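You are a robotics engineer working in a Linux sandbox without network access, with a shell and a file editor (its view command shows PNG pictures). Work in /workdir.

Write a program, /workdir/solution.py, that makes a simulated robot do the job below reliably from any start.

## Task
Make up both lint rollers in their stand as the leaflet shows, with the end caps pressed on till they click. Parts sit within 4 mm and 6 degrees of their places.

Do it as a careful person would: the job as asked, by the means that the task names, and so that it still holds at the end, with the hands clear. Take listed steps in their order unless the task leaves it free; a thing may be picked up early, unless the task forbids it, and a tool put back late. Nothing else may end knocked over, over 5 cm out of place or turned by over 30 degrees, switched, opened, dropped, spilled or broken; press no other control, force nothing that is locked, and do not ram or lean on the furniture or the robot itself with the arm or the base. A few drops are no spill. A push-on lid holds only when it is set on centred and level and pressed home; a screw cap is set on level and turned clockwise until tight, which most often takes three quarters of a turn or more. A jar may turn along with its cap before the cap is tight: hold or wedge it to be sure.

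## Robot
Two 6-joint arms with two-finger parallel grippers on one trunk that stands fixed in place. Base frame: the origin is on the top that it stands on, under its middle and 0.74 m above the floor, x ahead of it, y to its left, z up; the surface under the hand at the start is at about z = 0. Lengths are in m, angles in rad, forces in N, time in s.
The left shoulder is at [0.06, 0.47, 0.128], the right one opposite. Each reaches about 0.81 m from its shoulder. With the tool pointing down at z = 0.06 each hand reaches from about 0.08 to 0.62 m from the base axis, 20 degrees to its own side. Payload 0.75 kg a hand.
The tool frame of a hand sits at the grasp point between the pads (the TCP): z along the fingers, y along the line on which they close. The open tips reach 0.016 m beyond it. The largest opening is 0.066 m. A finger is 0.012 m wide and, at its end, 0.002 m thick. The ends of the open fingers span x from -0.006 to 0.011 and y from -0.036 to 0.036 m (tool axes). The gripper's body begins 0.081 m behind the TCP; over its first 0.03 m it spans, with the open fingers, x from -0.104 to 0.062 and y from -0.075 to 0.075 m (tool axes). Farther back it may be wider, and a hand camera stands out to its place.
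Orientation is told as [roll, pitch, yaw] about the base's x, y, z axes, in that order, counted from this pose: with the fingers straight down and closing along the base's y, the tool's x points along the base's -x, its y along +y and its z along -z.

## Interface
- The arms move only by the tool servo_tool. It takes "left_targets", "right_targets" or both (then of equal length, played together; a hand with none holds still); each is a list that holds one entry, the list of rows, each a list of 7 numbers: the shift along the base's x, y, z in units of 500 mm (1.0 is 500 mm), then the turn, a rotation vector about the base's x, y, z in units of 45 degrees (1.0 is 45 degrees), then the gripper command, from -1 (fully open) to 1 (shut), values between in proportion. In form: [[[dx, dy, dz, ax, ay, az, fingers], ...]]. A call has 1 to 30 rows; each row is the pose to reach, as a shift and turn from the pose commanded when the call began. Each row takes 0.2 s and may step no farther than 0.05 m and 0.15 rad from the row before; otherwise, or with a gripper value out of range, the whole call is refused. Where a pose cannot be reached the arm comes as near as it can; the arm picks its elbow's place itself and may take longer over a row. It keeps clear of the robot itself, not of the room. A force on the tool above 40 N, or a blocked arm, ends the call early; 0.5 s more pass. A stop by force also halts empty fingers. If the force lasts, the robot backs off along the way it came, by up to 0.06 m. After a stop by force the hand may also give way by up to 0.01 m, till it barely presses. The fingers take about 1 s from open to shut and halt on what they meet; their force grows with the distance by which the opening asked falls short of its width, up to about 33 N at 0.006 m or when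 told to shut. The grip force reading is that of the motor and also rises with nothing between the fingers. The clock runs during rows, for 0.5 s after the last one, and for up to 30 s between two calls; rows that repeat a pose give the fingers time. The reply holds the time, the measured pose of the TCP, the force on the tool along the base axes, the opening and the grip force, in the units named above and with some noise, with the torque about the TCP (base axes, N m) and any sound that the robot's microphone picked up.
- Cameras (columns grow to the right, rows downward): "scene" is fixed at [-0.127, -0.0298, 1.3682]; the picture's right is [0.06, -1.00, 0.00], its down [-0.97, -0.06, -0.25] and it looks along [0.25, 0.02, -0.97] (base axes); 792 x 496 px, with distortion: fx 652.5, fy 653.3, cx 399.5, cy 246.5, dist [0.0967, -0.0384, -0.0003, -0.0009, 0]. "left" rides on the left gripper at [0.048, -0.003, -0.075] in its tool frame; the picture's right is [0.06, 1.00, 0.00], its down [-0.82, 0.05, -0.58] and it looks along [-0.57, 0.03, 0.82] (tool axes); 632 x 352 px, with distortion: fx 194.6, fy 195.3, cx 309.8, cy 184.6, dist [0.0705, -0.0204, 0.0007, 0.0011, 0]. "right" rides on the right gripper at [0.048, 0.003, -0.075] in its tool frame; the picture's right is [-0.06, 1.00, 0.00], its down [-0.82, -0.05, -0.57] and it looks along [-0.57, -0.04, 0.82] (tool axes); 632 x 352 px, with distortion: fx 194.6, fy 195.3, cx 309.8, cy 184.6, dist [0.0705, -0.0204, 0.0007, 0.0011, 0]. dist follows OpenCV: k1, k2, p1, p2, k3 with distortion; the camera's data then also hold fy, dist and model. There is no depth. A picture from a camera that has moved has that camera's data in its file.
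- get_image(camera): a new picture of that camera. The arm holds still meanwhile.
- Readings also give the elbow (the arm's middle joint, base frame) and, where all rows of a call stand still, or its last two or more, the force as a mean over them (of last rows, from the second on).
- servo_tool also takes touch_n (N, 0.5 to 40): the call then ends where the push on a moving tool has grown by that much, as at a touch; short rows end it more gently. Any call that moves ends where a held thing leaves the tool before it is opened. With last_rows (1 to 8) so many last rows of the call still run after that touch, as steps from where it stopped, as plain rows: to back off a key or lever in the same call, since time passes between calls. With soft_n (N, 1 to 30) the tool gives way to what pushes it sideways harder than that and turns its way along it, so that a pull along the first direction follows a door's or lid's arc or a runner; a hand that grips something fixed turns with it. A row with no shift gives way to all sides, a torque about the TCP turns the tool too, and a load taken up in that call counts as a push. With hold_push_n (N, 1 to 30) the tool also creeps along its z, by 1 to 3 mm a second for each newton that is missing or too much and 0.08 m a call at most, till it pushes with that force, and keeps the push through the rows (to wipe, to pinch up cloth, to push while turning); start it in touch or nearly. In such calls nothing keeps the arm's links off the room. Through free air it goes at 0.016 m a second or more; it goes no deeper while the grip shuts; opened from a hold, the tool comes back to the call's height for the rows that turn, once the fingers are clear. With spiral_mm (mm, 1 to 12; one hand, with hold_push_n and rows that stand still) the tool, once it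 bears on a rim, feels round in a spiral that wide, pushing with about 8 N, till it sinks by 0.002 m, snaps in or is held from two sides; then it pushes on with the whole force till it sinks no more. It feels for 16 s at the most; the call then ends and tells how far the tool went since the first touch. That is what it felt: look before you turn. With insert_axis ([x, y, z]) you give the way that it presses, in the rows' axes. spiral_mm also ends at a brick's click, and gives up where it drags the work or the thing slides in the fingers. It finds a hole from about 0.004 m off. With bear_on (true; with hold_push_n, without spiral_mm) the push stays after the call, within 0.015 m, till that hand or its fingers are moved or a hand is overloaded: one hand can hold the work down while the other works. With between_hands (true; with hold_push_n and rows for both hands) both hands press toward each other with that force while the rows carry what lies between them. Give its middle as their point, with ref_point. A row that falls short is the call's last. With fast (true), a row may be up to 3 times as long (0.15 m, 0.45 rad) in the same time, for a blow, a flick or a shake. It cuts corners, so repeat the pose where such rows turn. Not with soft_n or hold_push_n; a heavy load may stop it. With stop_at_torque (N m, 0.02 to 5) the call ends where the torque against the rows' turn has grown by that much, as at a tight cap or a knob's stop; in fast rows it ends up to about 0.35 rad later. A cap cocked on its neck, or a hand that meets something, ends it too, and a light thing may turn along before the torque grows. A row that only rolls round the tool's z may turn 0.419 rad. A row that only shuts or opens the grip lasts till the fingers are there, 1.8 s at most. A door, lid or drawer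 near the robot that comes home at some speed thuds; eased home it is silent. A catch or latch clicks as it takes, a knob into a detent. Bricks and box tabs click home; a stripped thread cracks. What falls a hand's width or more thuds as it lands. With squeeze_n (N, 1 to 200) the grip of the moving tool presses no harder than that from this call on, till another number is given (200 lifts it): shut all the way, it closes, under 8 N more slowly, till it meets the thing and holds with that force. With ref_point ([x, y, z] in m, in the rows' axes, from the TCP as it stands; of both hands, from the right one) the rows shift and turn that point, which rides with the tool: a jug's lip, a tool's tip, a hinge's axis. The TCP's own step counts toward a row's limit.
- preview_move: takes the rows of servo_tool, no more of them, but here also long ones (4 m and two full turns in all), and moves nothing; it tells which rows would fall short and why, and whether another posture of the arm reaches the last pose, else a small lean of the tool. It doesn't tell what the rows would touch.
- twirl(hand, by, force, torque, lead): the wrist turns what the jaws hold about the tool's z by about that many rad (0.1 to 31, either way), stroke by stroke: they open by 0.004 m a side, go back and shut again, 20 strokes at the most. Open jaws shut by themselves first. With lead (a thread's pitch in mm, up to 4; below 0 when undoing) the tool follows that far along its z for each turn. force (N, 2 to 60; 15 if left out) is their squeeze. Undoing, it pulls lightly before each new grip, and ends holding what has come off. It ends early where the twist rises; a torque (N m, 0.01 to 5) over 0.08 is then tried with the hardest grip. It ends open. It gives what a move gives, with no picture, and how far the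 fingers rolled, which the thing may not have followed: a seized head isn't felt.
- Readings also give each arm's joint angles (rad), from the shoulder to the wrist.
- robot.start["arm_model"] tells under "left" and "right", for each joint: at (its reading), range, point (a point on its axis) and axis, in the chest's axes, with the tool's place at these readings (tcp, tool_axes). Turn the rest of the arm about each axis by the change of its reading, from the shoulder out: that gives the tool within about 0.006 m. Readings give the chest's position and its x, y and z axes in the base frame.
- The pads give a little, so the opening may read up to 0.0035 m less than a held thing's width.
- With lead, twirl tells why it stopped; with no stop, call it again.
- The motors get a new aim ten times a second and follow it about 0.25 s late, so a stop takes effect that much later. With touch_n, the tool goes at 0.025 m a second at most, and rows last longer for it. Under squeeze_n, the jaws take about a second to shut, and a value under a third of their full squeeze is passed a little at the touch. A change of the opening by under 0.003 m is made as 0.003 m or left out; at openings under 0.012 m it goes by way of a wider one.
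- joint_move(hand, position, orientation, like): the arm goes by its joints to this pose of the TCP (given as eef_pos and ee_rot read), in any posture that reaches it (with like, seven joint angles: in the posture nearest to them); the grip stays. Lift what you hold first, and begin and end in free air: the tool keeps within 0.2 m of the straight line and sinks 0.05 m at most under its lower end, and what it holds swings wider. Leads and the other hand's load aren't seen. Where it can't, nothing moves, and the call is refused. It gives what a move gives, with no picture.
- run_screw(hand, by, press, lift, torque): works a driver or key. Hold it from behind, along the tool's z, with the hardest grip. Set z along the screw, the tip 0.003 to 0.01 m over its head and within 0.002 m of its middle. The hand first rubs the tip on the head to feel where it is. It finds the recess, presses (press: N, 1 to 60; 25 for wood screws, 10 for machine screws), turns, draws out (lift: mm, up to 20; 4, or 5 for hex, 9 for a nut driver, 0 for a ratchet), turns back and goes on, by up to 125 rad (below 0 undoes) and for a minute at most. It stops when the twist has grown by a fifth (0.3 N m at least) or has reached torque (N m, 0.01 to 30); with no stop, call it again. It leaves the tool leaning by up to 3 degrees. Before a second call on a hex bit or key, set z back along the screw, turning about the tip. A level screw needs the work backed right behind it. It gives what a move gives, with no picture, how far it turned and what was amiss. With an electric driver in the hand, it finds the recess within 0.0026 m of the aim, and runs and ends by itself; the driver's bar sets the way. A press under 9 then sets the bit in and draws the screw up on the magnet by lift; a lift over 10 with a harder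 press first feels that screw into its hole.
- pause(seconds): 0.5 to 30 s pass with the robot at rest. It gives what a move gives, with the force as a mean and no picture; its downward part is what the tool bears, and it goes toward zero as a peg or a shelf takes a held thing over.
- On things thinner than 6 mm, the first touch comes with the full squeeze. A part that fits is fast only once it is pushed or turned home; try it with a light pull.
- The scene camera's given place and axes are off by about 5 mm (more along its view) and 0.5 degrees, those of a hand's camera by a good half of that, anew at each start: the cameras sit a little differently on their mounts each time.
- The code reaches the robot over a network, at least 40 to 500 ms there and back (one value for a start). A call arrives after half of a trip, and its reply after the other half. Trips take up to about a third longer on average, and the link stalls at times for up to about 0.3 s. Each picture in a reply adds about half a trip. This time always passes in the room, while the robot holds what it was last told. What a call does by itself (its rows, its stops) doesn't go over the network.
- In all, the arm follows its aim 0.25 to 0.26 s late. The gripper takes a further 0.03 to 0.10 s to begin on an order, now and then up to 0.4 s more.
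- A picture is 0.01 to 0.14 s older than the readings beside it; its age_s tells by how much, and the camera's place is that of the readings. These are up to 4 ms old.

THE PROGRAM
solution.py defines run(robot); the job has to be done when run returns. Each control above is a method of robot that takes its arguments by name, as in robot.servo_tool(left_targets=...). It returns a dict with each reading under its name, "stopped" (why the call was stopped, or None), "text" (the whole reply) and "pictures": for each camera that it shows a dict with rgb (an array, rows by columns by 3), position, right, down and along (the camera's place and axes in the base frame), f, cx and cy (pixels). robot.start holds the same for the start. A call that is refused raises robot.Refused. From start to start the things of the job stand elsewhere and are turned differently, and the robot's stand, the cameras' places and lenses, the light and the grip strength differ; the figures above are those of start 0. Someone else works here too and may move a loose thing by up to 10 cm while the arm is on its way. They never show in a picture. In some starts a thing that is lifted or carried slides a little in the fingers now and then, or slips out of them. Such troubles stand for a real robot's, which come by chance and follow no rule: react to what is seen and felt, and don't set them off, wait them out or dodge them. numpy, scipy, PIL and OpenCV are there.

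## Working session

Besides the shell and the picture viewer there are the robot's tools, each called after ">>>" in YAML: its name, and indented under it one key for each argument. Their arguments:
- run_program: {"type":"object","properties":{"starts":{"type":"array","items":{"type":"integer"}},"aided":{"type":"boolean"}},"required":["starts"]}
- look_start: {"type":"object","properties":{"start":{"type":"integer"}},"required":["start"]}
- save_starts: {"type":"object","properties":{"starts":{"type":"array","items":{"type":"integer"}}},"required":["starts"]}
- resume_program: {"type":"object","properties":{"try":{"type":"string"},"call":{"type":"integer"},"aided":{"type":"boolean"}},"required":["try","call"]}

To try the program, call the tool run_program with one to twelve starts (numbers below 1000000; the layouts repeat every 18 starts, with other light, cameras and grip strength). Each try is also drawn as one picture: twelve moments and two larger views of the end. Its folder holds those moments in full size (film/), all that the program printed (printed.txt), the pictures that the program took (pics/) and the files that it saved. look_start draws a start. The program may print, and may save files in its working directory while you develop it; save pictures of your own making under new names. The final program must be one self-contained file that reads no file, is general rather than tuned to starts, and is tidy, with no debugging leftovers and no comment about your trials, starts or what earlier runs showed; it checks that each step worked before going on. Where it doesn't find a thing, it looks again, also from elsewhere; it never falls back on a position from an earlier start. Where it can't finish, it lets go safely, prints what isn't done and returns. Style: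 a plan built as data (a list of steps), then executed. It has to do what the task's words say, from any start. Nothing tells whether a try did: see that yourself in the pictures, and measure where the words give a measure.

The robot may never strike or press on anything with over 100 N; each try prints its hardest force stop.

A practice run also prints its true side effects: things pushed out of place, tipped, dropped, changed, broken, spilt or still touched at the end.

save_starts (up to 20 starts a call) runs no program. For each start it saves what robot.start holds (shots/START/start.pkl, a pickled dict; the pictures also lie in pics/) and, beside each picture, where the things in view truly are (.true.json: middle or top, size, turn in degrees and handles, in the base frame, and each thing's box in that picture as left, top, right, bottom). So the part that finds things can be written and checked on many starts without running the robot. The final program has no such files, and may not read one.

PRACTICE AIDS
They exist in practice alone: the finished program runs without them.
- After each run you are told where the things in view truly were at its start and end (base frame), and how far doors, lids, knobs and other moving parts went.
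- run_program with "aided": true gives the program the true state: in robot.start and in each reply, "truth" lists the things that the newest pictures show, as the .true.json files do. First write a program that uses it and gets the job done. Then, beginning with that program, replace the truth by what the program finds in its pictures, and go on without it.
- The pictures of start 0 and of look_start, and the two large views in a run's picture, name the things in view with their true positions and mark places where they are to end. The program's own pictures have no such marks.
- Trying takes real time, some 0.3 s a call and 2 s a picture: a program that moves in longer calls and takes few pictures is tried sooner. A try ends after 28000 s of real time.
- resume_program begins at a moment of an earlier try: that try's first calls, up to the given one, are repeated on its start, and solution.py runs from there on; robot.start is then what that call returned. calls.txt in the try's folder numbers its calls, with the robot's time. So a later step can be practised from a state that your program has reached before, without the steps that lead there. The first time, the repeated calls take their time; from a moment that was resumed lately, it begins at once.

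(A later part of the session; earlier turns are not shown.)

```bash
cd /workdir && cat parts/30_fit.py
```

```text
# ---------------------------------------------------------------------------------------------
# Fitting the shapes' edges to pictures
# ---------------------------------------------------------------------------------------------

STEP = 0.5          # px between the samples across an edge
EDGE_NOISE = 1.2    # px; neighbouring samples err together, so this is more than their scatter
REDDISH = 0.3       # the logarithm of red over green from which a colour is that of the felt or of a pink part


class Frame:
    """A pose, in the world or riding on another frame."""

    def __init__(self, T, parent=None):
        self.T, self.parent = T, parent

    @property
    def world(self):
        return self.parent.world @ self.T if self.parent else self.T

    def rides_on(self, other):
        return self is other or (self.parent is not None and self.parent.rides_on(other))

    def attach(self, parent):
        self.T, self.parent = (inv(parent.world) if parent else np.eye(4)) @ self.world, parent


class Thing(Frame):
    def __init__(self, name, T, parent=None, shape=None):
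        super().__init__(T, parent)
        self.name, self.shape = name, shape or SHAPES[name]

    def at(self, height):
        return apply(self.world, Z * height)

    @property
    def axis(self):
        return self.world[:3, 2]

    @property
    def middle(self):
        return self.at(self.shape.height / 2)

    def hides(self, eye, points):
        back = inv(self.world)
        return self.shape.hides(apply(back, eye), apply(back, points))

    def distance(self, points):
        return self.shape.distance(apply(inv(self.world), points))


def camera_pose(picture):
    axes = np.column_stack([picture["right"], picture["down"], picture["along"]])
    return pose(rot(turn_of(axes)), picture["position"])


class View(Frame):
    """A picture with its lens, its camera's pose and what of the robot stands in its way."""

    def __init__(self, picture):
        super().__init__(camera_pose(picture))
        self.rgb = cv2.GaussianBlur(picture["rgb"].astype(np.float32), (0, 0), 0.6)
        self.focal = np.array([picture["f"], picture.get("fy", picture["f"])])
        self.centre = np.array([picture["cx"], picture["cy"]])
        self.dist = np.array(picture.get("dist", np.zeros(5)), float)
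        self.size = np.array(self.rgb.shape[1::-1])
        self.free = np.ones(self.rgb.shape[:2], bool)
        self.robot_balls, self.reading, self.placed = None, None, False

    @property
    def eye(self):
        return self.world[:3, 3]

    def project(self, points):
        """Pixels of world points; those far outside the field of view land far outside the picture."""
        local = apply(inv(self.world), points)
        depth = np.maximum(local[..., 2], 1e-4)
        x, y = local[..., 0] / depth, local[..., 1] / depth
        k1, k2, p1, p2 = self.dist[:4]
        r2 = np.minimum(x * x + y * y, 1.1 * ((self.size / 2 / self.focal) ** 2).sum())
        gain = 1 + k1 * r2 + k2 * r2 * r2 + 2 * np.clip(p1 * y + p2 * x, -0.02, 0.02)
        return np.stack([x * gain + p2 * r2, y * gain + p1 * r2], -1) * self.focal + self.centre

    def rays(self, pixels):
        plane = ((np.asarray(pixels, float) - self.centre) / self.focal).reshape(-1, 1, 2)
        plane = cv2.undistortPoints(plane, np.eye(3), self.dist).reshape(-1, 2)
        return unit(np.column_stack([plane, np.ones(len(plane))]) @ self.world[:3, :3].T)

    def shows(self, points, things=()):
        """Which points lie in the picture, with neither the robot nor any of the things before them."""
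        pixels = self.project(points)
        seen = ((pixels > 3) & (pixels < self.size - 4)).all(-1)
        column, row = np.rint(pixels[seen]).astype(int).T
        seen[seen] = self.free[row, column]
        if self.robot_balls is not None:
            seen[seen] = ~behind_balls(self.eye, points[seen], *self.robot_balls)
        for thing in things:
            seen[seen] = ~thing.hides(self.eye, points[seen])
        return seen

    def narrowed(self, point, radius):
        """The same view, showing only what is near a point."""
        view, spot = copy(self), np.zeros(self.free.shape, np.uint8)
        pixels = int(radius * self.focal[0] / length(point - self.eye))
        cv2.circle(spot, self.project(point).astype(int).tolist(), pixels, 1, -1)
        view.free = self.free & (spot > 0)
        return view

    def sample(self, pixels, image=None):
        pixels = pixels.astype(np.float32)
        image = self.rgb if image is None else image
        return cv2.remap(image, pixels[..., 0], pixels[..., 1], cv2.INTER_LINEAR, borderMode=cv2.BORDER_REPLICATE)


class Loose:
    """How far a fit may move a frame: spreads of shift and turn, in axes of its parent, about a pivot of its own."""

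    def __init__(self, frame, shift, turn, pivot=np.zeros(3), axes=np.eye(3)):
        self.frame, self.start, self.pivot = frame, frame.T, np.asarray(pivot, float)
        spread = np.concatenate([np.broadcast_to(shift, 3), np.broadcast_to(turn, 3)])
        self.basis = (np.kron(np.eye(2), axes) * spread)[:, spread > 0]

    def set(self, x):
        move = self.basis @ x
        self.frame.T = shifted(turned(self.start, move[3:], apply(self.start, self.pivot)), move[:3])

    def slopes(self, points, pull):
        """How pull . point changes with each parameter, for points that ride on the frame."""
        R = self.frame.parent.world[:3, :3] if self.frame.parent else np.eye(3)
        arm = points - apply(self.frame.world, self.pivot)
        return np.hstack([pull @ R, np.cross(arm, pull) @ R]) @ self.basis


def cue_fits(inner, outer):
    """For each cue, how well the colours on the two sides of an edge go with it (0 to 1)."""
    red, green, blue = np.moveaxis(np.log((inner + 12) / (outer + 12)), -1, 0)
    light, either = (red + green + blue) / 6, np.full_like(red, 0.04)
    pale = np.minimum(np.maximum(light, either), REDDISH - np.log((inner[..., 0] + 12) / (inner[..., 1] + 12)))
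    tells = np.stack([either, pale, light, -light, red - green + 0.6 * np.maximum(light, 0),
                      blue - red, blue - red, either, green - 0.6 * blue - 0.1])
    return 1 / (1 + np.exp(np.clip(0.5 - tells / 0.03, -20, 20)))


class Outline:
    """The edges of one thing that one view shows, and how the picture runs across them."""

    def __init__(self, view, thing, others):
        self.view, self.thing = view, thing
        T = thing.world
        rows = thing.shape.edges(apply(inv(T), view.eye), view.focal[0])
        rows = rows[view.shows(apply(T, rows[:, :3]), [thing, *(each for each in others if each.name != thing.name)])]
        self.local, self.cue = rows[:, :3], rows[:, 9].astype(int)
        self.points = apply(T, self.local)
        self.pixels = view.project(self.points)
        slope = (view.project(self.points[:, None] + 1e-5 * np.eye(3)) - self.pixels[:, None]) / 1e-5
        along, outward = (np.einsum("nk,nkj->nj", rows[:, k:k + 3] @ T[:3, :3].T, slope) for k in (3, 6))
        across = unit(along[:, ::-1] * [1, -1])
        self.across = across * np.where((across * outward).sum(1) < 0, -1, 1)[:, None]
        self.pull = np.einsum("nkj,nj->nk", slope, self.across)

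    def slopes(self, loose):
        return np.hstack([each.slopes(self.points, self.pull)
                          * (int(self.thing.rides_on(each.frame)) - int(self.view.rides_on(each.frame)))
                          for each in loose])

    def sides(self, view):
        """The logarithms of the colours just inside and just outside the edges, in a view from the same place."""
        beside = self.across[:, None] * [[2], [3], [4]]
        return np.log([view.sample(self.pixels[:, None] + by).mean(1) + 12 for by in (-beside, beside)])

    def scan(self, reach):
        """Offsets across the edges; there the steepness of the picture, and how like each edge it is (0 to 1)."""
        offsets = np.arange(-reach - 2, reach + 2 + STEP / 2, STEP)
        pixels = self.pixels[:, None] + self.across[:, None] * offsets[:, None]
        aside = (self.across[:, ::-1] * [1.2, -1.2])[:, None]
        colour = sum(self.view.sample(pixels + k * aside) for k in (-1, 0, 1)) / 3
        steep = length(colour[:, 5:-3] - colour[:, 3:-5]) / np.sqrt(3)
        if HAZY in self.cue:    # clear plastic shows less by its edge than by where its bluish tint ends
            fading = ndimage.gaussian_filter1d(np.log((colour[..., 0] + 12) / (colour[..., 2] + 12)), 2.5, order=1)
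            steep += (np.clip(fading, 0, 0.02) * 4 * (colour.mean(-1) + 12))[:, 4:-4]
        right_way = cue_fits(colour[:, :-8], colour[:, 8:])[self.cue, np.arange(len(self.cue))]
        contrast = steep / (colour[:, 4:-4].mean(-1) + 40)
        likeness = contrast ** 2 / (contrast ** 2 + 0.02 ** 2) * (0.25 + 0.75 * right_way)
        return offsets[4:-4], steep, likeness

    def match(self, reach):
        """For each sample, how far off the best edge within reach lies and how good it is."""
        offsets, steep, likeness = self.scan(np.ceil(reach) + 1)
        before, here, after = steep[:, :-2], steep[:, 1:-1], steep[:, 2:]
        peaks = ((here >= before) & (here > after)) * likeness[:, 1:-1]
        best = (peaks * np.sqrt(here) * np.exp(-(offsets[1:-1] / reach) ** 2)).argmax(1)
        before, here, after, good = (a[np.arange(len(best)), best] for a in (before, here, after, peaks))
        between = np.clip((after - before) / np.maximum(4 * here - 2 * before - 2 * after, 1e-6), -0.5, 0.5)
        return offsets[1:-1][best] + STEP * between, good


class Fit:
    """Moves the loose frames till the things' edges lie on the edges in the views. Where they err together,
    coupling is the root of their joint covariance."""

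    def __init__(self, views, things, loose, others=(), coupling=None):
        self.views, self.things, self.loose, self.others = views, things, loose, [*things, *others]
        for each in loose:
            each.start = each.frame.T
        self.cuts = np.cumsum([each.basis.shape[1] for each in loose])
        self.x = np.zeros(self.cuts[-1])
        self.covariance = np.eye(len(self.x))
        self.coupling = self.covariance if coupling is None else coupling

    def set(self, x):
        self.x = x
        for each, part in zip(self.loose, np.split(self.coupling @ x, self.cuts[:-1])):
            each.set(part)

    def slopes(self, outlines):
        return np.vstack([outline.slopes(self.loose) for outline in outlines]) @ self.coupling

    def outlines(self):
        found = (Outline(view, thing, self.others) for view in self.views for thing in self.things)
        return [outline for outline in found if len(outline.local)]

    def search(self, rounds=(1.0, 0.3)):
        """Tries many poses at once, each round in a narrower share of the allowed spread."""
        for share in rounds:
            outlines = self.outlines()
            if not outlines:
                break
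            slopes = self.slopes(outlines)
            reach = int(np.clip(3 * share * np.percentile(length(slopes), 80), 4, 45))
            likeness = []
            for outline in outlines:
                _, steep, like = outline.scan(reach)
                likeness.append(like * (steep / (ndimage.maximum_filter1d(steep, 7) + 1e-6)) ** 4)
            chosen = random.permutation(len(slopes))[:400]
            effect, ways = np.linalg.eigh(slopes.T @ slopes / len(slopes))
            ways = ways[:, effect >= min((0.3 / share) ** 2, effect[-1])]
            slopes = np.float32(slopes[chosen] @ ways / STEP)
            self.set(self.x + ways @ self.anneal(slopes, np.vstack(likeness)[chosen], self.x @ ways, share))
        return self

    @staticmethod
    def anneal(slopes, likeness, x, share):
        middle, last = likeness.shape[1] // 2, likeness.shape[1] - 1
        rows = np.arange(len(slopes)) * likeness.shape[1]
        elite, scatter = np.zeros((1, len(x))), share * np.eye(len(x))
        for width in np.geomspace(max(middle / 8, 1.5), 1.0, 7):
            table = ndimage.gaussian_filter1d(ndimage.maximum_filter1d(likeness, 2 * int(width) + 1), width)
            table[:, [0, last]] = table.mean()
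            tries = elite[random.integers(len(elite), size=900)] + random.normal(size=(900, len(x))) @ scatter.T
            tries[:len(elite)] = elite
            places = np.clip(tries.astype(np.float32) @ slopes.T + (middle + 0.5), 0, last).astype(np.int32)
            score = table.ravel()[places + rows].mean(1) - 0.006 * ((x + tries) ** 2).sum(1)
            elite = tries[np.argsort(-score)[:40]]
            scatter = 0.6 * np.linalg.cholesky(np.atleast_2d(np.cov(elite.T)) + 1e-6 * np.eye(len(x)))
        return elite[0]

    def refine(self, reaches=(3.0, 2.0, 1.5)):
        """Robust least squares on the nearest edges."""
        for reach in reaches:
            outlines = self.outlines()
            if not outlines:
                break
            wanted, good = np.hstack([outline.match(reach) for outline in outlines])
            slopes = self.slopes(outlines)
            step = np.zeros(len(self.x))
            for scale in np.geomspace(reach, max(reach / 4, 0.45), 6):
                weight = good / (1 + ((wanted - slopes @ step) / scale) ** 2) ** 2 / EDGE_NOISE ** 2
                self.covariance = np.linalg.inv(slopes.T * weight @ slopes + np.eye(len(step)))
                step = self.covariance @ (slopes.T * weight @ wanted - self.x)
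            self.set(self.x + step)
        return self

    def best_of(self, count):
        """Searches and refines several times over, and keeps what the views bear out best."""
        results = []
        for rounds in range(2, count + 2):
            self.set(0 * self.x)
            self.search(np.geomspace(1, 0.3, rounds)).refine()
            results.append((sum(support(self.views, thing, self.others)[0] for thing in self.things),
                            self.x, self.covariance))
        _, x, self.covariance = max(results, key=first)
        self.set(x)
        return self


def support(views, thing, others=()):
    """The share of a thing's expected edges that the views bear out, and how many samples that rests on."""
    outlines = [Outline(view, thing, others) for view in views]
    matches = [outline.match(1.5) for outline in outlines if len(outline.local)]
    if not matches:
        return 0.0, 0
    offset, good = np.hstack(matches)
    return float(np.mean(good * np.exp(-(offset / 1.2) ** 2))), len(good)


def best_fit(views, thing, others, spreads, pivot, starts=None):
    """Fits a thing from each start with each spread (of shift and turn), and keeps what the views bear out best."""
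    results = []
    for start, (shift, turn) in product(starts or [thing.T], spreads):
        thing.T = start
        Fit(views, [thing], [Loose(thing, shift, turn, pivot)], others).search().refine()
        results.append((support(views, thing, others)[0], thing.T))
    _, thing.T = max(results, key=first)
```

```bash
cd /workdir && cat parts/50_arm.py
```

```text
# ---------------------------------------------------------------------------------------------
# One arm: where it truly is, and how to bring its soft joints to a pose
# ---------------------------------------------------------------------------------------------

SAG = np.array([0.0, 3.7, 1.9, 13.0, 10.0, 0.0]) / 1000             # rad per N m of its own weight
FRICTION = np.array([3.2, 16.5, 7.0, 4.2, 5.5, 2.5]) / 1000         # rad that a moving joint trails its command
STIFFNESS = np.array([120.0, 150.0, 300.0, 120.0, 75.0, 75.0])      # N m per rad

# What the readings leave out: joint offsets, joint flex, the base's pose, the camera's mount.
OFFSETS, FLEX, BASE, MOUNT = (slice(k, k + 6) for k in (0, 6, 12, 18))
ERROR_SPREAD = np.array([0.025] * 6 + [0.0, 0.005, 0.005, 0.02, 0.02, 0.02]
                        + [0.008, 0.008, 0.003, 0.007, 0.007, 0.007] + [0.003] * 3 + [0.007] * 3)
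UNEXPLAINED = np.diag([0.8 * MM] * 3 + [0.15 * DEG] * 3) ** 2


def nudged(T, move):
    return pose(rot(move[..., 3:]) @ T[:3, :3], T[:3, 3] + move[..., :3])


class Arm:
    def __init__(self, robot, side):
        self.robot, self.side, self.sounds, self.setbacks = robot, side, [], 0
        self.shoulder = pose(p=SHOULDER * [1, SIDES[side], 1])
        self.signs = np.array([-SIDES[side], 1, 1, -SIDES[side], 1, -SIDES[side]])
        self.error, self.doubt = np.zeros(24), np.diag(ERROR_SPREAD ** 2)
        self.lead = np.array([-FRICTION, FRICTION])
        self.hand, self.grip, self.held, self.held_width = Frame(pose()), WIDEST, None, 0
        self.take(robot.start)
        self.aim = None
        tool, camera = self.told_tool(self.reading), camera_pose(robot.start["pictures"][side])
        self.told_mount = pose((inv(tool) @ camera)[:3, :3], HAND_CAMERA * [1, SIDES[side], 1])
        self.told_offset = difference(camera, tool @ self.told_mount)[:3]

    # Where the arm is

    @property
    def base(self):
        return nudged(self.shoulder, self.error[BASE])

    @property
    def mount(self):
        return nudged(self.told_mount, self.error[MOUNT])

    @property
    def joints(self):
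        return self.reading + self.deflection(self.reading, self.error)

    @staticmethod
    def deflection(reading, error):
        return error[..., OFFSETS] + error[..., FLEX] * load(reading)

    def reading_for(self, joints):
        return joints - self.deflection(joints - self.deflection(joints, self.error), self.error)

    def told_tool(self, reading):
        return links(self.shoulder, reading)[-1]

    def tool(self, joints):
        return links(self.base, joints)[-1]

    def balls(self):
        """Centres and radii of balls round all of the arm that can get in a camera's way, the shoulder too."""
        centres, radii = body_balls(links(self.base, self.joints), self.opening)
        return np.vstack([centres, (centres[0] + self.base[:3, 3]) / 2]), np.append(radii, 0.06)

    def reach(self, tools):
        """The joint angles for tool poses near the present one."""
        joints = joints_for(self.base, tools, np.sign(self.joints[4]), margin=0.0)
        if np.isnan(joints).any():
            raise Trouble(f"the {self.side} hand cannot reach on from here")
        return joints

    def take(self, reply):
        """Takes in the readings of a reply."""
        self.opening = reply[f"{self.side}_opening"]
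        self.reading = np.delete(reply[f"{self.side}_joint angles"], 2) * self.signs
        R = Rotation.from_euler("xyz", reply[f"{self.side}_ee_rot"]).as_matrix() @ FINGERS_DOWN
        self.read_as(pose(R, reply[f"{self.side}_eef_pos"]))
        self.sounds += [line for line in reply["text"].splitlines() if line.startswith("heard")]
        if reply["stopped"]:
            self.aim = None
            raise Trouble(f"the {self.side} arm stopped: {reply['stopped']}")
        if self.held and self.opening < 0.6 * self.held_width:
            raise Trouble(f"the {self.release().name} slipped from the fingers")

    def hold(self, part):
        self.held, self.held_width = part, self.opening
        part.attach(self.hand)

    def release(self):
        part, self.held = self.held, None
        part.attach(None)
        return part

    def read_as(self, tool):
        """Brings the joint readings in line with the finer reading of the tool's pose."""
        frames, weight = links(self.shoulder, self.reading), np.array([4, 4, 4, 1, 1, 1])
        slopes = leverage(frames, tool[:3, 3]) * weight
        miss = difference(tool, frames[-1]) * weight
        self.reading = self.reading + np.linalg.solve(slopes @ slopes.T + 0.005 * np.eye(6), slopes @ miss)
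        self.hand.T = self.tool(self.joints)

    def camera_model(self, reading):
        """Where the camera should be by what is known of the errors, and how that depends on them."""
        errors = self.error + 1e-6 * np.eye(25, 24, -1)
        tools = links(nudged(self.shoulder, errors[:, BASE]), reading + self.deflection(reading, errors))[-1]
        cameras = tools @ nudged(self.told_mount, errors[:, MOUNT])
        return cameras[0], difference(cameras[1:], cameras[0]).T / 1e-6

    def adrift(self, spread):
        """A twin of the arm that is unsure by so much more where its base stands."""
        twin = copy(self)
        twin.doubt = self.doubt.copy()
        twin.doubt[BASE, BASE] += np.diag([spread, spread, 0, 0, 0, spread]) ** 2
        return twin

    def find_fingers(self, picture):
        """Learns from the fingers' edges how the camera sits on the hand."""
        view = View(picture)
        view.T = self.told_mount
        fingers = Thing("fingers", pose(), shape=Fingers(self.opening))
        loose = Loose(view, 2.5 * MM, 0.3 * DEG)
        fit = Fit([view], [fingers], [loose]).best_of(2)
        if support([view], fingers)[0] > 0.5:
            self.error[MOUNT] = loose.basis @ fit.x
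            self.doubt[MOUNT, MOUNT] = loose.basis @ fit.covariance @ loose.basis

    def view_of(self, picture):
        """A picture of the hand's camera, placed by the readings and with the fingers masked."""
        self.read_as(shifted(camera_pose(picture), -self.told_offset) @ inv(self.told_mount))
        view, fingers = View(picture), Fingers(self.opening)
        view.T, view.reading = self.hand.T @ self.mount, self.reading
        mask = np.zeros(view.free.shape, np.uint8)
        for side in (1, -1):
            corners = view.project(apply(self.hand.T, fingers.place(fingers.corners, side)))
            cv2.fillConvexPoly(mask, cv2.convexHull(corners.astype(np.int32)), 1)
        view.free = cv2.dilate(mask, np.ones((9, 9))) == 0
        return view

    def learn_from(self, views, landmarks, others):
        """Places fresh views by the landmarks in them, and learns the arm's errors from that (a Kalman update)."""
        expected, slopes = zip(*(self.camera_model(view.reading) for view in views))
        slopes = np.vstack(slopes)
        for view, T in zip(views, expected):
            view.T = T
        coupling = np.linalg.cholesky(slopes @ self.doubt @ slopes.T + np.kron(np.eye(len(views)), UNEXPLAINED))
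        fit = Fit(views, landmarks, [Loose(view, 1, 1) for view in views], others, coupling).best_of(len(views))
        shares, counts = np.transpose([support(views, each, others) for each in landmarks])
        if counts[shares > 0.45].sum() < max(15, 0.4 * counts.sum()):
            fit.set(0 * fit.x)
            return False
        gain = self.doubt @ slopes.T @ inv(coupling).T
        self.error = self.error + gain @ fit.x
        self.doubt = self.doubt - gain @ (np.eye(len(fit.x)) - fit.covariance) @ gain.T
        for view in views:
            view.placed = True
            if view.reading is self.reading:
                self.hand.T = view.T @ inv(self.mount)
        return True

    # Moving

    def aim_for(self, reading, way):
        """The command that ends at a reading, each joint coming from below (1), above (-1) or resting (0)."""
        return reading - SAG * load(reading) + (self.lead[0] * (1 - way) + self.lead[1] * (1 + way)) / 2

    def order(self, control, aim, **arguments):
        try:
            reply = control(**arguments)
        except self.robot.Refused as refusal:
            raise Refusal(f"a move of the {self.side} arm was refused: {refusal}")
        self.aim = aim
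        self.take(reply)

    def send(self, aim):
        tool = self.told_tool(aim)
        angles = Rotation.from_matrix(tool[:3, :3] @ FINGERS_DOWN).as_euler("xyz")
        self.order(self.robot.joint_move, aim, hand=self.side, position=tool[:3, 3].tolist(),
                   orientation=angles.tolist(), like=np.insert(aim * self.signs, 2, 0).tolist())

    def move(self, joints):
        """One move by the joints through free air; what it falls short by tells how much they trail."""
        goal = self.reading_for(joints)
        way = np.sign(goal - self.reading) * (np.abs(goal - self.reading) * SWEEP > 0.35 * MM)
        self.send(self.aim_for(goal, way))
        short = np.clip(goal - self.reading, -0.006, 0.006) * np.array([0.6, 0.6, 0.5, 0.3, 0.3, 0.2])
        usual = np.array([-FRICTION, FRICTION])
        self.lead = np.clip(self.lead + short * [way < 0, way > 0], usual - 0.012, usual + 0.012)

    def follow(self, path):
        """Passes through joint angles, in stages short enough to keep to the straight way between them."""
        for joints in path:
            for stage in np.linspace(self.joints, joints, int(np.abs(joints - self.joints).max() / 0.6) + 2)[1:-1]:
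                with suppress(Refusal):
                    self.move(stage)
            self.move(joints)

    def wait(self):
        self.take(self.robot.pause(seconds=2))

    def relax(self):
        """Takes the strain off the joints, so that they do not creep on."""
        self.send(self.aim_for(self.reading, 0))

    def goal_for(self, tools):
        """Joint angles that move the hand, as last seen or read, to these poses."""
        return self.reach(tools @ inv(self.hand.T) @ self.tool(self.joints))

    def settle(self, tool, tolerance, point=np.zeros(3)):
        """Moves till a point of the tool lies within tolerance of where the pose puts it; height counts half."""
        def miss():
            return length((apply(self.hand.T, point) - apply(self.tool(goal), point)) * [1, 1, 0.5])

        goal = self.goal_for(tool)
        for tries_left in range(5, -1, -1):
            self.move(goal)
            if miss() < tolerance or not tries_left:
                self.relax()
                if miss() < 1.3 * tolerance:
                    break

    def play(self, aims, **options):
        """Sends joint commands as servo rows."""
        if self.aim is None:
            self.relax()
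        for done in range(0, len(aims), 30):
            batch = np.array(aims[done:done + 30])
            moves = difference(self.told_tool(batch), self.told_tool(self.aim)) / np.repeat([0.5, 45 * DEG], 3)
            rows = np.column_stack([moves, np.full(len(batch), 1 - 2 * self.grip / WIDEST)])
            self.order(self.robot.servo_tool, batch[-1], **{f"{self.side}_targets": [rows.tolist()]}, **options)

    def glide(self, tool, step):
        """A straight move at one step a row, for the way to and from the work."""
        if self.aim is None:
            self.relax()
        move = difference(tool, self.hand.T)
        count = int(max(length(move[:3]) / step, length(move[3:]) / 0.06)) + 1
        readings = np.array([self.reading, *map(self.reading_for, self.goal_for(between(self.hand.T, tool, count)))])
        ways = np.clip(np.diff(readings, axis=0) * count / 0.001, -1, 1)
        aims = [self.aim_for(reading, way) for reading, way in zip(readings, [ways[0], *ways])]
        rest = self.aim_for(readings[-1], 0)
        self.play([*self.ramp(self.aim, aims[0]), *aims[1:], aims[-1], aims[-1], *self.ramp(aims[-1], rest)])

    @staticmethod
    def ramp(start, end):
        return np.linspace(start, end, int(np.abs(end - start).max() / 0.012) + 2)[1:]

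    def push(self, force, point):
        """Bears on what the tool touches with a force that acts at a point, then eases off again."""
        torque = leverage(links(self.base, self.joints), point)[:, :3] @ force
        strained = self.aim_for(self.reading, np.tanh(torque / 0.5)) + torque / STIFFNESS
        rest = self.aim_for(self.reading, 0)
        self.play([*self.ramp(rest, strained), strained, strained, strained, *self.ramp(strained, rest)[::-2][::-1]])

    def set_grip(self, opening, squeeze=200):
        if opening != self.grip:
            if self.aim is None:
                self.relax()
            self.grip = opening
            self.play([self.aim] * 2, squeeze_n=squeeze)
```

```bash
cd /workdir && cat stub_aided.py; echo ------; cat src/dev.py; echo ------; cat src/harness.py; echo -----; cat src/ed.py; echo ----; cat build.py; ls src; ls runs/033_start230/pics | wc -l; ls runs/033_start230/pics | head -8; head -5 runs/033_start230/calls.txt | cut -c1-250
```

```text
import sys; sys.path.insert(0,'/workdir/src')
import dev
def run(robot): dev.main(robot,True)
------
"""dev only: room from the truth"""
import core
from shapefit import *
def true_room(entries):
    th={t.name:t for t in map(true_thing,[e for e in entries if 'size' in e]) if t}
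    c=flat(th['board'].T[:3,3]); fx=[]
    lf=[e for e in entries if 'leaflet' in e['name']]
    lf=flat(lf[0]['centre']) if lf else c+[.26,0,0]
    fx.append(Thing('leaflet',shifted(spun(1,29.3*DEG),lf-X*.095),shape=Box([0,-.215,0],[.1,.215,.308])))
    fx.append(Thing('tub',pose(p=c+[.075,-.52,0]),shape=Box([-.12,-.09,0],[.12,.09,.135])))
    fx.append(Thing('wall',pose(p=c),shape=Box([-2,.625,-1],[2,2,2]))); fx.append(Thing('wall',pose(p=c),shape=Box([.39,-2,-1],[2,2,2])))
    fx.append(Thing('ceiling',pose(p=c),shape=Box([.05,-2,.62],[2,2,2])))
    ground=[Thing('table',pose(),shape=Box([-2,-2,-1],[2,2,0])),th['board']]
    for n in ('pink handle','white handle'):
        for z in (.016,th[n].shape.height-.022): fx.append(Thing('rest',pose(p=flat(th[n].at(z))),shape=Box([-.007,-.022,0],[.007,.022,.037])))
    return th,fx,ground
import os, traceback, time, viz
from harness import Rec
np.set_printoptions(precision=1,suppress=True,linewidth=250,sign=' ',legacy='1.25')
class Log(Rec):
    truth={}
    def put(s,name,kw,r):
        Rec.put(s,name,kw,r)
        for e in r.get('truth') or []: s.truth[e['name']]=e
        if name in('servo_tool','joint_move'):
            h=kw.get('hand') or ('left' if 'left_targets' in kw else 'right')
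            extra=[l for l in r['text'].splitlines() if not l.startswith(('left','right','chest','clock'))]
            if name=='servo_tool' or extra or r['stopped']: core.note('   ',name[:5],h,r['clock'],'F',r[h+'_ft_force'],'open',r[h+'_opening'],r[h+'_finger_force'],r['stopped'] or '',extra or '')
def instrument(robot):
    robot=Log(robot); out=open('out.txt','w'); os.makedirs('snaps',exist_ok=True)
    def note(*a): print(robot.n,*[round(float(x),4 if abs(x)<.1 else 2) if isinstance(x,(float,np.floating)) else x for x in a],file=out,flush=True)
    def snap(tag,views,things,others):
        ims=[viz.overlay(v,things,others,s=2,C=core) for v in views]
        im=np.hstack([i[::-1,::-1][:704,330:934] for i in ims if i.shape[0]==704] or ims[:1]).copy()
        cv2.putText(im,f'{robot.n} {tag}',(4,20),0,.7,(255,255,0),2); cv2.imwrite(f'snaps/{robot.n:03d}_{tag.replace(" ","_")}.jpg',im[...,::-1])
        for t in things:
            for e in robot.truth.values():
                k=true_thing(e) if 'size' in e else None
                if k and k.name==t.name: note('      vs truth',t.name,(t.middle-e['centre'])*1e3,'true tilt',e['tilt'],e['foot_top_z'])
    core.note,core.snap=note,snap
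    return robot
def main(robot,aided=False):
    robot=instrument(robot); t=time.process_time()
    checkpoints()
    try: core.run(robot)
    except Trouble as e:
        print('TROUBLE',e); core.note('TROUBLE',e)
        for c in ('scene','left','right'): robot.get_image(camera=c)
    except Exception: print(traceback.format_exc()[-700:])
    core.note('cpu',time.process_time()-t)
class Replay:
    class Refused(Exception): pass
    def __init__(s,run,upto=1e9):
        import harness
        s.L=[e for e in harness.load(run) if e[0]!='note']; s.start=s.L[0][2]; s.i=0; s.upto=upto
    def __getattr__(s,name):
        def call(**kw):
            s.i+=1
            if s.i>=min(len(s.L),s.upto): raise SystemExit
            n,k,r=s.L[s.i]
            if n!=name: print('diverged at',s.i,n,name); raise SystemExit
            return r
        return call
import pickle
def save_state(obj,path,small=False):
    class P(pickle.Pickler):
        def persistent_id(s,o): return 'robot' if isinstance(o,(Rec,Replay)) else 'view' if small and isinstance(o,View) else None
    with open(path,'wb') as f: P(f).dump(obj)
def load_state(path,robot):
    class U(pickle.Unpickler):
        def persistent_load(s,k): return robot
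    return U(open(path,'rb')).load()
def checkpoints():
    old=core.Fitting.__init__
    def init(s,bench,step):
        save_state(bench,f'state_{bench.robot.n:03d}_{core.PLAN.index(step)}.pkl'); old(s,bench,step)
    core.Fitting.__init__=init
    os.makedirs('dump',exist_ok=True)
    def hook(old,name):
        def f(s,*a):
            save_state((s,a),f'dump/{s.bench.robot.n:03d}_{name}_{s.part.name.replace(" ","")}.pkl',True); return old(s,*a)
        return f
    for name in ('measure','sight','tell_ends'): setattr(core.Fitting,name,hook(getattr(core.Fitting,name),name))
def resumed(robot,run,k):
    import glob
    robot=instrument(robot); b=load_state(sorted(glob.glob(f'/workdir/runs/{run}/state_*_{k}.pkl'))[0],robot)
    for n,p in b.found.items(): p.shape=SHAPES[n]
    checkpoints(); return b
def drop_test(robot,table):
    """practice only: lets go of a carried part behind the program's back, to rehearse the recovery"""
    todo=dict(table.get(int(os.getcwd().split('start')[-1]),{})); old=core.Arm.send
    def send(s,aim):
        old(s,aim); n=s.held.name if s.held else None
        if n in todo:
            todo[n]-=1
            if not todo[n]:
                del todo[n]; core.note('TESTDROP',n,s.held.middle*1e3); g=s.grip; s.grip=WIDEST; s.play([s.aim]*2); s.grip=g; s.play([s.aim]*2)
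    core.Arm.send=send; main(robot)
def start_number(): return int(os.getcwd().split('start')[-1])
def no_press(names):
    """practice only: leaves out the first press, to rehearse pressing from above"""
    old=core.Fitting.press_home
    names=list(names)
    core.Fitting.press_home=lambda s: names.remove(s.part.name) if s.part.name in names else old(s)
def shove_stand(before,by):
    """practice only: the robot itself pushes the stand behind the program's back"""
    from core import rate,SPINS,cheapest,spun,shifted,DEG,Z,X,Y,unit,Stand
    old=core.Fitting.carry_out
    def carry_out(s):
        if s.part.name==before:
            b=s.bench; arm=b.arms[1]; st=b.stand; p=st.at(0.04)+Y*-0.02-X*0.07
            tools=shifted(SPINS@spun(1,np.array([150,135,120])*DEG)[:,None],p).reshape(-1,4,4)
            ways=np.stack([shifted(tools,d) for d in (Z*.06,0*Z,X*by)],-3)
            j,c=rate(arm,ways[:,:2],0,b.obstacles(*b.ground),b.ground); j=cheapest(j,c,'no shove')
            b.park(b.arms[0]); arm.set_grip(0,10); b.go(arm,j[0]); b.look(arm); T=arm.tool(j[1])
            for d in (0*Z,X*(by+.015),0*Z,Z*.06): arm.glide(shifted(T,d),.004)
            core.note('TESTSHOVE')
        return old(s)
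    core.Fitting.carry_out=carry_out
def leave_on_collar():
    """practice only: sets the cover on the collar once, to rehearse taking it again"""
    old=core.Fitting.slide_home; todo=[1]
    def slide_home(s):
        if s.step.collar and todo:
            todo.pop(); s.slide_to(s.step.collar+.008)
            s.arm.settle(shifted(s.tool_for(s.guide,s.step.collar+.004),Y*-.0035),.0007,s.part.T[:3,3]); s.measure()
            s.arm.glide(shifted(s.tool_for(s.guide,s.step.collar-.003),Y*-.0035),.0015); s.measure(); core.note('TESTCOLLAR')
        else: old(s)
    core.Fitting.slide_home=slide_home
def drop_on(names):
    """practice only: opens the fingers behind the program's back once a part has started on"""
    old=core.Fitting.slide_home; names=list(names)
    def slide_home(s):
        if s.part.name in names:
            names.remove(s.part.name); a=s.arm; core.note('TESTDROP',s.part.name); g=a.grip; a.grip=WIDEST; a.play([a.aim]*2); a.release(); s.open_hand(); raise Trouble('test slip')
        old(s)
    core.Fitting.slide_home=slide_home
------
import pickle, numpy as np, cv2
class Rec:
    """records calls + replies; pictures are kept as png bytes"""
    def __init__(s,robot):
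        s.r=robot; s.Refused=robot.Refused; s.start=robot.start; s.f=open('log.pkl','wb'); s.n=0; s.put('start',{},robot.start)
    def put(s,name,kw,r):
        r=dict(r); r['pictures']={c:{**p,'rgb':cv2.imencode('.png',p['rgb'])[1]} for c,p in r.get('pictures',{}).items()}
        pickle.dump((name,kw,r),s.f); s.f.flush()
    def note(s,**kw): s.put('note',kw,{})
    def __getattr__(s,name):
        def call(**kw):
            r=getattr(s.r,name)(**kw); s.n+=1; s.put(name,kw,r); return r
        return call
def load(run):
    out=[]
    with open(f'/workdir/runs/{run}/log.pkl','rb') as f:
        while True:
            try: e=pickle.load(f)
            except EOFError: return out
            for p in e[2]['pictures'].values(): p['rgb']=cv2.imdecode(p['rgb'],1)
            out.append(e)
-----
def sub(f,a,b):
    f=f if '/' in f else __import__('glob').glob(f'/workdir/parts/{f}*')[0]
    s=open(f).read(); assert s.count(a)==1,(f,a,s.count(a)); open(f,'w').write(s.replace(a,b))
----
import glob,sys,re
def text(dev=True):
    t='\n\n'.join(open(f).read() for f in sorted(glob.glob('/workdir/parts/*.py')))
    if dev: return t+'\n\ndef note(*a): pass\ndef snap(*a,**k): pass\n'
    return re.sub(r'\n{4,}','\n\n\n',''.join(l for l in t.splitlines(True) if not l.rstrip().endswith('# dev')))
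if __name__=='__main__':
    open('/workdir/src/core.py','w').write(text())
    if 'final' in sys.argv: open('/workdir/solution.py','w').write(text(False))
__pycache__
core.py
dev.py
ed.py
harness.py
kin.py
offline.py
shapefit.py
simple.py
viz.py
490
000_left.json
000_left.png
000_right.json
000_right.png
000_scene.json
000_scene.png
007_left.json
007_left.png
1 1.5 s joint_move
2 3.0 s joint_move
3 4.6 s joint_move
4 6.0 s joint_move
5 7.5 s joint_move
```

```bash
cd /workdir && cat src/offline.py src/viz.py; sed -n 1,30p parts/10_geometry.py; awk '$2>455 && $2<545' runs/033_start230/calls.txt | tr '\n' ';' | cut -c1-3000; ls runs/033_start230/pics/*.png | xargs -n1 basename | awk -F_ '$1>345 && $1<440' | tr '\n' ' '
```

```text
"""dev only: feeds the logged pictures of a run to a fresh Bench, whatever moves the present code would make"""
import dev, core, harness, pickle
from core import *
from shapefit import true_thing
class Feed:
    def __init__(s,run,upto=60):
        s.L=[]
        with open(f'/workdir/runs/{run}/log.pkl','rb') as f:
            while len(s.L)<upto:
                try: e=pickle.load(f)
                except EOFError: break
                for p in e[2]['pictures'].values(): p['rgb']=cv2.imdecode(p['rgb'],1)
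                s.L.append(e)
        s.start=s.L[0][2]; s.truth={}
        for n,k,r in s.L:
            for e in r.get('truth') or []: s.truth.setdefault(e['name'],e)
    def pictures(s,bench):
        for n,k,r in s.L[1:]:
            if n=='get_image': yield k['camera'],r['pictures'][k['camera']]
            elif n=='joint_move': bench.arms[k['hand']=='right'].take(r)
            elif n=='servo_tool': return
NAMES={'pink roller handle':'pink handle','white roller handle':'white handle','short sticky roll':'short roll','long sticky roll':'long roll','blue spool':'spool','clear roller cover':'cover','pink end cap':'pink cap','white end cap':'white cap','roller stand':'stand','red felt board':'board','lint roller leaflet':'leaflet','small washing tub':'tub'}
def placed(run):
    import os
    f=f'/tmp/placed_{run}.pkl'
    if not os.path.exists(f):
        B,V,T=placed_(run); B.robot=None
        for a in B.arms: a.robot=None
        pickle.dump((B,V,T),open(f,'wb'))
    return pickle.load(open(f,'rb'))
def placed_(run):
    F=Feed(run); B=Bench(F); P=F.start['pictures']
    V={'scene':[B.overview(P['scene'])],**{a.side:[B.glance(a,P[a.side])] for a in B.arms}}
    for cam,p in F.pictures(B): V[cam].append(B.overview(p) if cam=='scene' else B.glance(B.arms[cam=='right'],p))
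    V['scene']=V['scene'][1:2]
    for a in B.arms: V[a.side]=V[a.side][:5 if run.startswith('014') else 6]
    B.place(V['scene'][0],[V['left'],V['right']])
    return B,sum(V.values(),[]),{NAMES[n]:e for n,e in F.truth.items() if n in NAMES}
def error(B,thing,T):
    e=T[thing.name]; c=apply(thing.world,thing.shape.corners).mean(0)
    if thing.name=='leaflet': c=thing.at(0)+[.095,0,.133]
    return (c-flat(B.board.at(0))-e['centre']+flat(T['board']['centre']))*1e3
def true_things(B,T):
    off=B.board.T@inv(true_thing(T['board']).T)
    if off[0,0]<0: off=B.board.T@spun(2,np.pi)@inv(true_thing(T['board']).T)
    th=[t for t in (true_thing(e) for e in T.values()) if t]
    th+=[Thing('tub',pose(p=flat(T['tub']['centre']))),Thing('leaflet',shifted(spun(2,(T['leaflet']['yaw']+90)*DEG)@spun(1,29.3*DEG),flat(T['leaflet']['centre'])-X*.095))]
    for t in th: t.T=off@t.T
    return {t.name:t for t in th}
import glob
class Pictures:
    """gives the logged pictures from call i on"""
    class Refused(Exception): pass
    cache={}
    def __init__(s,run,i):
        if run not in s.cache:
            s.cache.clear(); L=s.cache[run]=[]
            with open(f'/workdir/runs/{run}/log.pkl','rb') as f:
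                while True:
                    try: L.append(pickle.load(f))
                    except EOFError: break
        s.L,s.i,s.truth=s.cache[run],i,{}
    def get_image(s,camera):
        s.i+=1
        while s.L[s.i][0]!='get_image' or s.L[s.i][1]['camera']!=camera: s.i+=1
        r=s.L[s.i][2]; p=r['pictures'][camera]
        for e in r.get('truth') or []: s.truth[NAMES.get(e['name'])]=e
        return {'pictures':{camera:{**p,'rgb':cv2.imdecode(p['rgb'],1)}}}
def dumped(pattern):
    for f in sorted(glob.glob('/tmp/dump/'+pattern)+glob.glob('/workdir/runs/'+pattern.replace('/','/dump/'))):
        run,n=f.replace('/dump/','/').split('/')[-2:]; R=Pictures(run,int(n[:3])); F,a=dev.load_state(f,R)
        for t in F.bench.found.values(): t.shape=SHAPES[t.name]
        yield run+'/'+n[:-4],F,a,R
Bench.outlines={}; Bench.false_alarms=set(); Arm.setbacks=0
import numpy as np, cv2
def sheet(ims,name,cols=3,scale=1.0,labels=None,gamma=1.0):
    ims=[cv2.resize(np.ascontiguousarray(i),None,fx=scale,fy=scale,interpolation=cv2.INTER_AREA if scale<1 else cv2.INTER_CUBIC) for i in ims]
    h=max(i.shape[0] for i in ims); w=max(i.shape[1] for i in ims); rows=-(-len(ims)//cols)
    W=np.zeros((h*rows,w*cols,3),np.uint8)
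    for k,i in enumerate(ims):
        if i.ndim==2: i=np.dstack([i]*3)
        i=(255*(i/255)**gamma).astype(np.uint8)
        cv2.putText(i,str(labels[k] if labels else k),(3,14),0,0.5,(255,255,0),1)
        W[k//cols*h:k//cols*h+i.shape[0],k%cols*w:k%cols*w+i.shape[1]]=i
    cv2.imwrite(f'/workdir/pics/{name}.png',W[...,::-1])
def overlay(view,things,others=(),s=2,crop=None,C=None):
    if C is None: import core as C
    im=cv2.resize(np.clip(view.rgb,0,255).astype(np.uint8),None,fx=s,fy=s,interpolation=cv2.INTER_CUBIC)
    for t in things:
        o=C.Outline(view,t,[*things,*others])
        if not len(o.local): continue
        off,good=o.match(1.5)
        for u,d,g in zip(o.pixels,off,good):
            q=g*np.exp(-(d/1.2)**2)
            cv2.circle(im,tuple(np.rint(((u+.5)*s-.5)*16).astype(int)),14,(0,255,0) if q>.4 else (255,200,0) if q>.15 else (255,0,0),-1,cv2.LINE_AA,4)
    if crop is not None:
        c=(view.project(crop[0])*s).astype(int); r=crop[1]*s
        im=cv2.copyMakeBorder(im,r,r,r,r,cv2.BORDER_CONSTANT); c=np.clip(c,0,view.size*s); im=im[c[1]:c[1]+2*r,c[0]:c[0]+2*r]
    return im
"""Makes up two lint rollers in their stand, in the order of the leaflet.

Things are found by their colours and placed by fitting their edges to the pictures. For each step of PLAN one hand
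takes the part and brings it over its place, while the other hand's camera watches from the side. The two views guide
the part on and show whether it sits; a cap also has to be heard to click.
"""

from collections import namedtuple
from contextlib import suppress
from copy import copy
from itertools import product
from operator import itemgetter

import cv2
import numpy as np
from scipy import ndimage
from scipy.sparse.csgraph import dijkstra
from scipy.spatial.distance import cdist
from scipy.spatial.transform import Rotation

# ---------------------------------------------------------------------------------------------
# Rigid geometry
# ---------------------------------------------------------------------------------------------

X, Y, Z = np.eye(3)
LEVEL = X + Y
MM = 0.001
DEG = np.pi / 180
first = itemgetter(0)
random = np.random.default_rng(0)
287 456.9 s servo_tool;288 461.5 s servo_tool;289 464.8 s servo_tool;290 465.2 s get_image;291 466.0 s get_image;292 468.4 s servo_tool;293 471.9 s servo_tool;294 472.5 s get_image;295 473.5 s get_image;296 474.5 s get_image;297 477.3 s joint_move;298 479.0 s joint_move;299 480.7 s servo_tool;300 482.6 s joint_move;301 484.0 s joint_move;302 485.4 s joint_move;303 486.8 s joint_move;304 488.3 s joint_move;305 488.7 s get_image;306 490.2 s joint_move;307 490.8 s get_image;308 494.7 s servo_tool;309 495.3 s get_image;310 496.9 s joint_move;311 498.0 s joint_move;312 500.9 s servo_tool;313 504.7 s servo_tool;314 507.1 s joint_move;315 508.8 s joint_move;316 510.4 s joint_move;317 510.8 s get_image;318 514.0 s pause;319 514.4 s get_image;320 515.1 s get_image;321 515.8 s get_image;322 517.6 s joint_move;323 519.0 s joint_move;324 519.4 s get_image;325 522.5 s pause;326 523.0 s get_image;327 523.6 s get_image;328 524.3 s get_image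;329 530.3 s joint_move;330 531.8 s joint_move;331 533.3 s joint_move;332 533.8 s get_image;333 535.7 s joint_move;334 536.2 s get_image;335 538.1 s joint_move;336 538.6 s get_image;337 540.2 s joint_move;338 540.7 s get_image;339 542.3 s joint_move;340 543.8 s joint_move;
346_scene.png 347_left.png 348_right.png 351_scene.png 353_scene.png 354_left.png 355_right.png 359_left.png 361_right.png 363_right.png 365_right.png 370_right.png 372_right.png 376_right.png 377_scene.png 378_left.png 381_right.png 383_right.png 385_right.png 389_right.png 392_right.png 395_right.png 396_scene.png 397_left.png 401_right.png 403_right.png 408_right.png 411_right.png 414_right.png 415_scene.png 416_left.png 419_right.png 422_right.png 425_right.png 429_right.png 431_right.png 435_right.png 436_scene.png 437_left.png 
```

```bash
cd /workdir && python3 build.py && cp stub_aided.py solution.py; nproc; df -h /workdir /tmp | cat
```

```text
2
Filesystem      Size  Used Avail Use% Mounted on
/dev/vda        252G   21G   61G  26% /
/dev/vda        252G   21G   61G  26% /
```

>>> run_program:
  starts: [228,230,232]
  aided: true

```text
start 228: the program ran to its end; ended at 715 s after 443 calls; force stops 0; side effects: none; picture: runs/034_start228/film.png
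truly, at the start (base frame, m): pink roller handle middle [0.313, -0.181, 0.03], turned -90.0 degrees; short sticky roll middle [0.188, -0.191, 0.04], turned 103.0 degrees; white roller handle middle [0.317, 0.219, 0.037], turned -90.0 degrees; blue spool middle [0.278, 0.361, 0.059], turned -147.0 degrees; long sticky roll middle [0.326, 0.283, 0.058], turned -99.0 degrees; clear roller cover middle [0.442, -0.313, 0.073], turned 28.0 degrees; pink end cap middle [0.359, -0.368, 0.008], turned -35.0 degrees; white end cap middle [0.188, 0.051, 0.016], turned -59.0 degrees; roller stand middle [0.315, 0.018, 0.031], turned -90.0 degrees; red felt board middle [0.315, 0.018, 0.019], turned -90.0 degrees; lint roller leaflet middle [0.585, 0.018, 0.133], turned -90.0 degrees; pink t-shirt middle [0.384, -0.506, 0.041], its own corners (two of the hem, then the upper outer ends) [[0.465, -0.51, 0.006], [0.379, -0.529, 0.006], [0.364, -0.424, 0.015], [0.442, -0.565, 0.01]], the middle of its top edge [0.289, -0.453, 0.006], 16% lying open; small washing tub middle [0.39, -0.502, 0.045], turned 90.0 degrees
truly, at the end (base frame, m): pink roller handle middle [0.315, -0.027, 0.094], turned -83.0 degrees; short sticky roll middle [0.315, -0.028, 0.128], turned 134.0 degrees; white roller handle middle [0.316, 0.06, 0.128], turned -174.0 degrees; long sticky roll middle [0.315, 0.06, 0.178], turned 172.0 degrees; clear roller cover middle [0.316, 0.06, 0.188], turned 149.0 degrees; pink end cap middle [0.315, -0.027, 0.17], turned 71.0 degrees; white end cap middle [0.316, 0.06, 0.239], turned -74.0 degrees; pink t-shirt middle [0.384, -0.506, 0.041], its own corners (two of the hem, then the upper outer ends) [[0.465, -0.51, 0.006], [0.379, -0.529, 0.006], [0.364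, -0.424, 0.015], [0.442, -0.565, 0.01]], the middle of its top edge [0.289, -0.453, 0.006], 16% lying open; small washing tub middle [0.39, -0.502, 0.045], turned 90.0 degrees; roller stand middle [0.315, 0.018, 0.031], turned -90.0 degrees; lint roller leaflet middle [0.585, 0.018, 0.133], turned -90.0 degrees; red felt board middle [0.315, 0.018, 0.019], turned -90.0 degrees
Both rollers are made up.

start 230: the program ran to its end; ended at 1079 s after 715 calls; force stops 0; side effects: none; picture: runs/034_start230/film.png
truly, at the start (base frame, m): pink roller handle middle [0.212, -0.181, 0.03], turned -90.0 degrees; short sticky roll middle [0.222, -0.254, 0.04], turned -11.0 degrees; white roller handle middle [0.217, 0.219, 0.037], turned -90.0 degrees; blue spool middle [0.291, 0.309, 0.059], turned -43.0 degrees; long sticky roll middle [0.312, 0.456, 0.02], turned -179.0 degrees; clear roller cover middle [0.1, -0.021, 0.073], turned 11.0 degrees; pink end cap middle [0.34, -0.32, 0.016], turned -179.0 degrees; white end cap middle [0.099, 0.068, 0.016], turned 93.0 degrees; pink t-shirt middle [0.284, -0.506, 0.041], its own corners (two of the hem, then the upper outer ends) [[0.365, -0.51, 0.006], [0.279, -0.529, 0.006], [0.263, -0.424, 0.015], [0.342, -0.565, 0.01]], the middle of its top edge [0.189, -0.453, 0.006], 16% lying open; small washing tub middle [0.29, -0.502, 0.045], turned 90.0 degrees; roller stand middle [0.215, 0.018, 0.031], turned -90.0 degrees; red felt board middle [0.215, 0.018, 0.019], turned -90.0 degrees; lint roller leaflet middle [0.482, -0.04, 0.133], turned -89.0 degrees
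truly, at the end (base frame, m): pink roller handle middle [0.215, -0.027, 0.094], turned 7.0 degrees; short sticky roll middle [0.215, -0.028, 0.128], turned 65.0 degrees; white roller handle middle [0.215, 0.06, 0.128], turned -161.0 degrees; long sticky roll middle [0.215, 0.061, 0.178], turned 88.0 degrees; clear roller cover middle [0.215, 0.06, 0.188], turned 40.0 degrees; pink end cap middle [0.215, -0.027, 0.17], turned -74.0 degrees; white end cap middle [0.215, 0.06, 0.239], turned 107.0 degrees; pink t-shirt middle [0.284, -0.506, 0.041], its own corners (two of the hem, then the upper outer ends) [[0.365, -0.51, 0.006], [0.279, -0.529, 0.006], [0.263, -0.424, 0.015], [0.342, -0.565, 0.01]], the middle of its top edge [0.189, -0.453, 0.006], 16% lying open; small washing tub middle [0.29, -0.502, 0.045], turned 90.0 degrees; lint roller leaflet middle [0.482, -0.04, 0.133], turned -89.0 degrees
Fitting the white cap: the stand has been moved.
Fitting the white cap: the stand cannot be found.
Fitting the white cap: the stand has been moved.
Fitting the white cap: the stand cannot be found.
Both rollers are made up.

start 232: the program ran to its end; ended at 582 s after 454 calls; force stops 0; side effects: none; picture: runs/034_start232/film.png
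truly, at the start (base frame, m): pink roller handle middle [0.362, -0.181, 0.03], turned -90.0 degrees; short sticky roll middle [0.347, -0.313, 0.04], turned 178.0 degrees; white roller handle middle [0.367, 0.219, 0.037], turned -90.0 degrees; blue spool middle [0.273, 0.122, 0.059], turned -109.0 degrees; long sticky roll middle [0.146, 0.027, 0.019], turned -84.0 degrees; clear roller cover middle [0.246, -0.223, 0.073], turned -177.0 degrees; pink end cap middle [0.255, -0.079, 0.016], turned -73.0 degrees; white end cap middle [0.41, 0.328, 0.016], turned 137.0 degrees; roller stand middle [0.365, 0.018, 0.031], turned -90.0 degrees; red felt board middle [0.365, 0.018, 0.019], turned -90.0 degrees; lint roller leaflet middle [0.626, 0.024, 0.133], turned -88.0 degrees
truly, at the end (base frame, m): pink roller handle middle [0.366, -0.028, 0.094], turned -25.0 degrees; short sticky roll middle [0.366, -0.028, 0.128], turned 87.0 degrees; white roller handle middle [0.366, 0.06, 0.128], turned 155.0 degrees; blue spool middle [0.366, 0.06, 0.179], turned -157.0 degrees; long sticky roll middle [0.365, 0.059, 0.178], turned -46.0 degrees; clear roller cover middle [0.366, 0.06, 0.188], turned -138.0 degrees; pink end cap middle [0.366, -0.028, 0.17], turned -88.0 degrees; white end cap middle [0.366, 0.06, 0.239], turned 61.0 degrees; pink t-shirt middle [0.434, -0.506, 0.041], its own corners (two of the hem, then the upper outer ends) [[0.515, -0.51, 0.006], [0.429, -0.529, 0.006], [0.413, -0.424, 0.015], [0.492, -0.565, 0.01]], the middle of its top edge [0.339, -0.453, 0.006], 16% lying open; small washing tub middle [0.44, -0.502, 0.045], turned 90.0 degrees; roller stand middle [0.365, 0.018, 0.031], turned -90.0 degrees; red felt board middle [0.365,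 0.018, 0.019], turned -90.0 degrees
Both rollers are made up.
```

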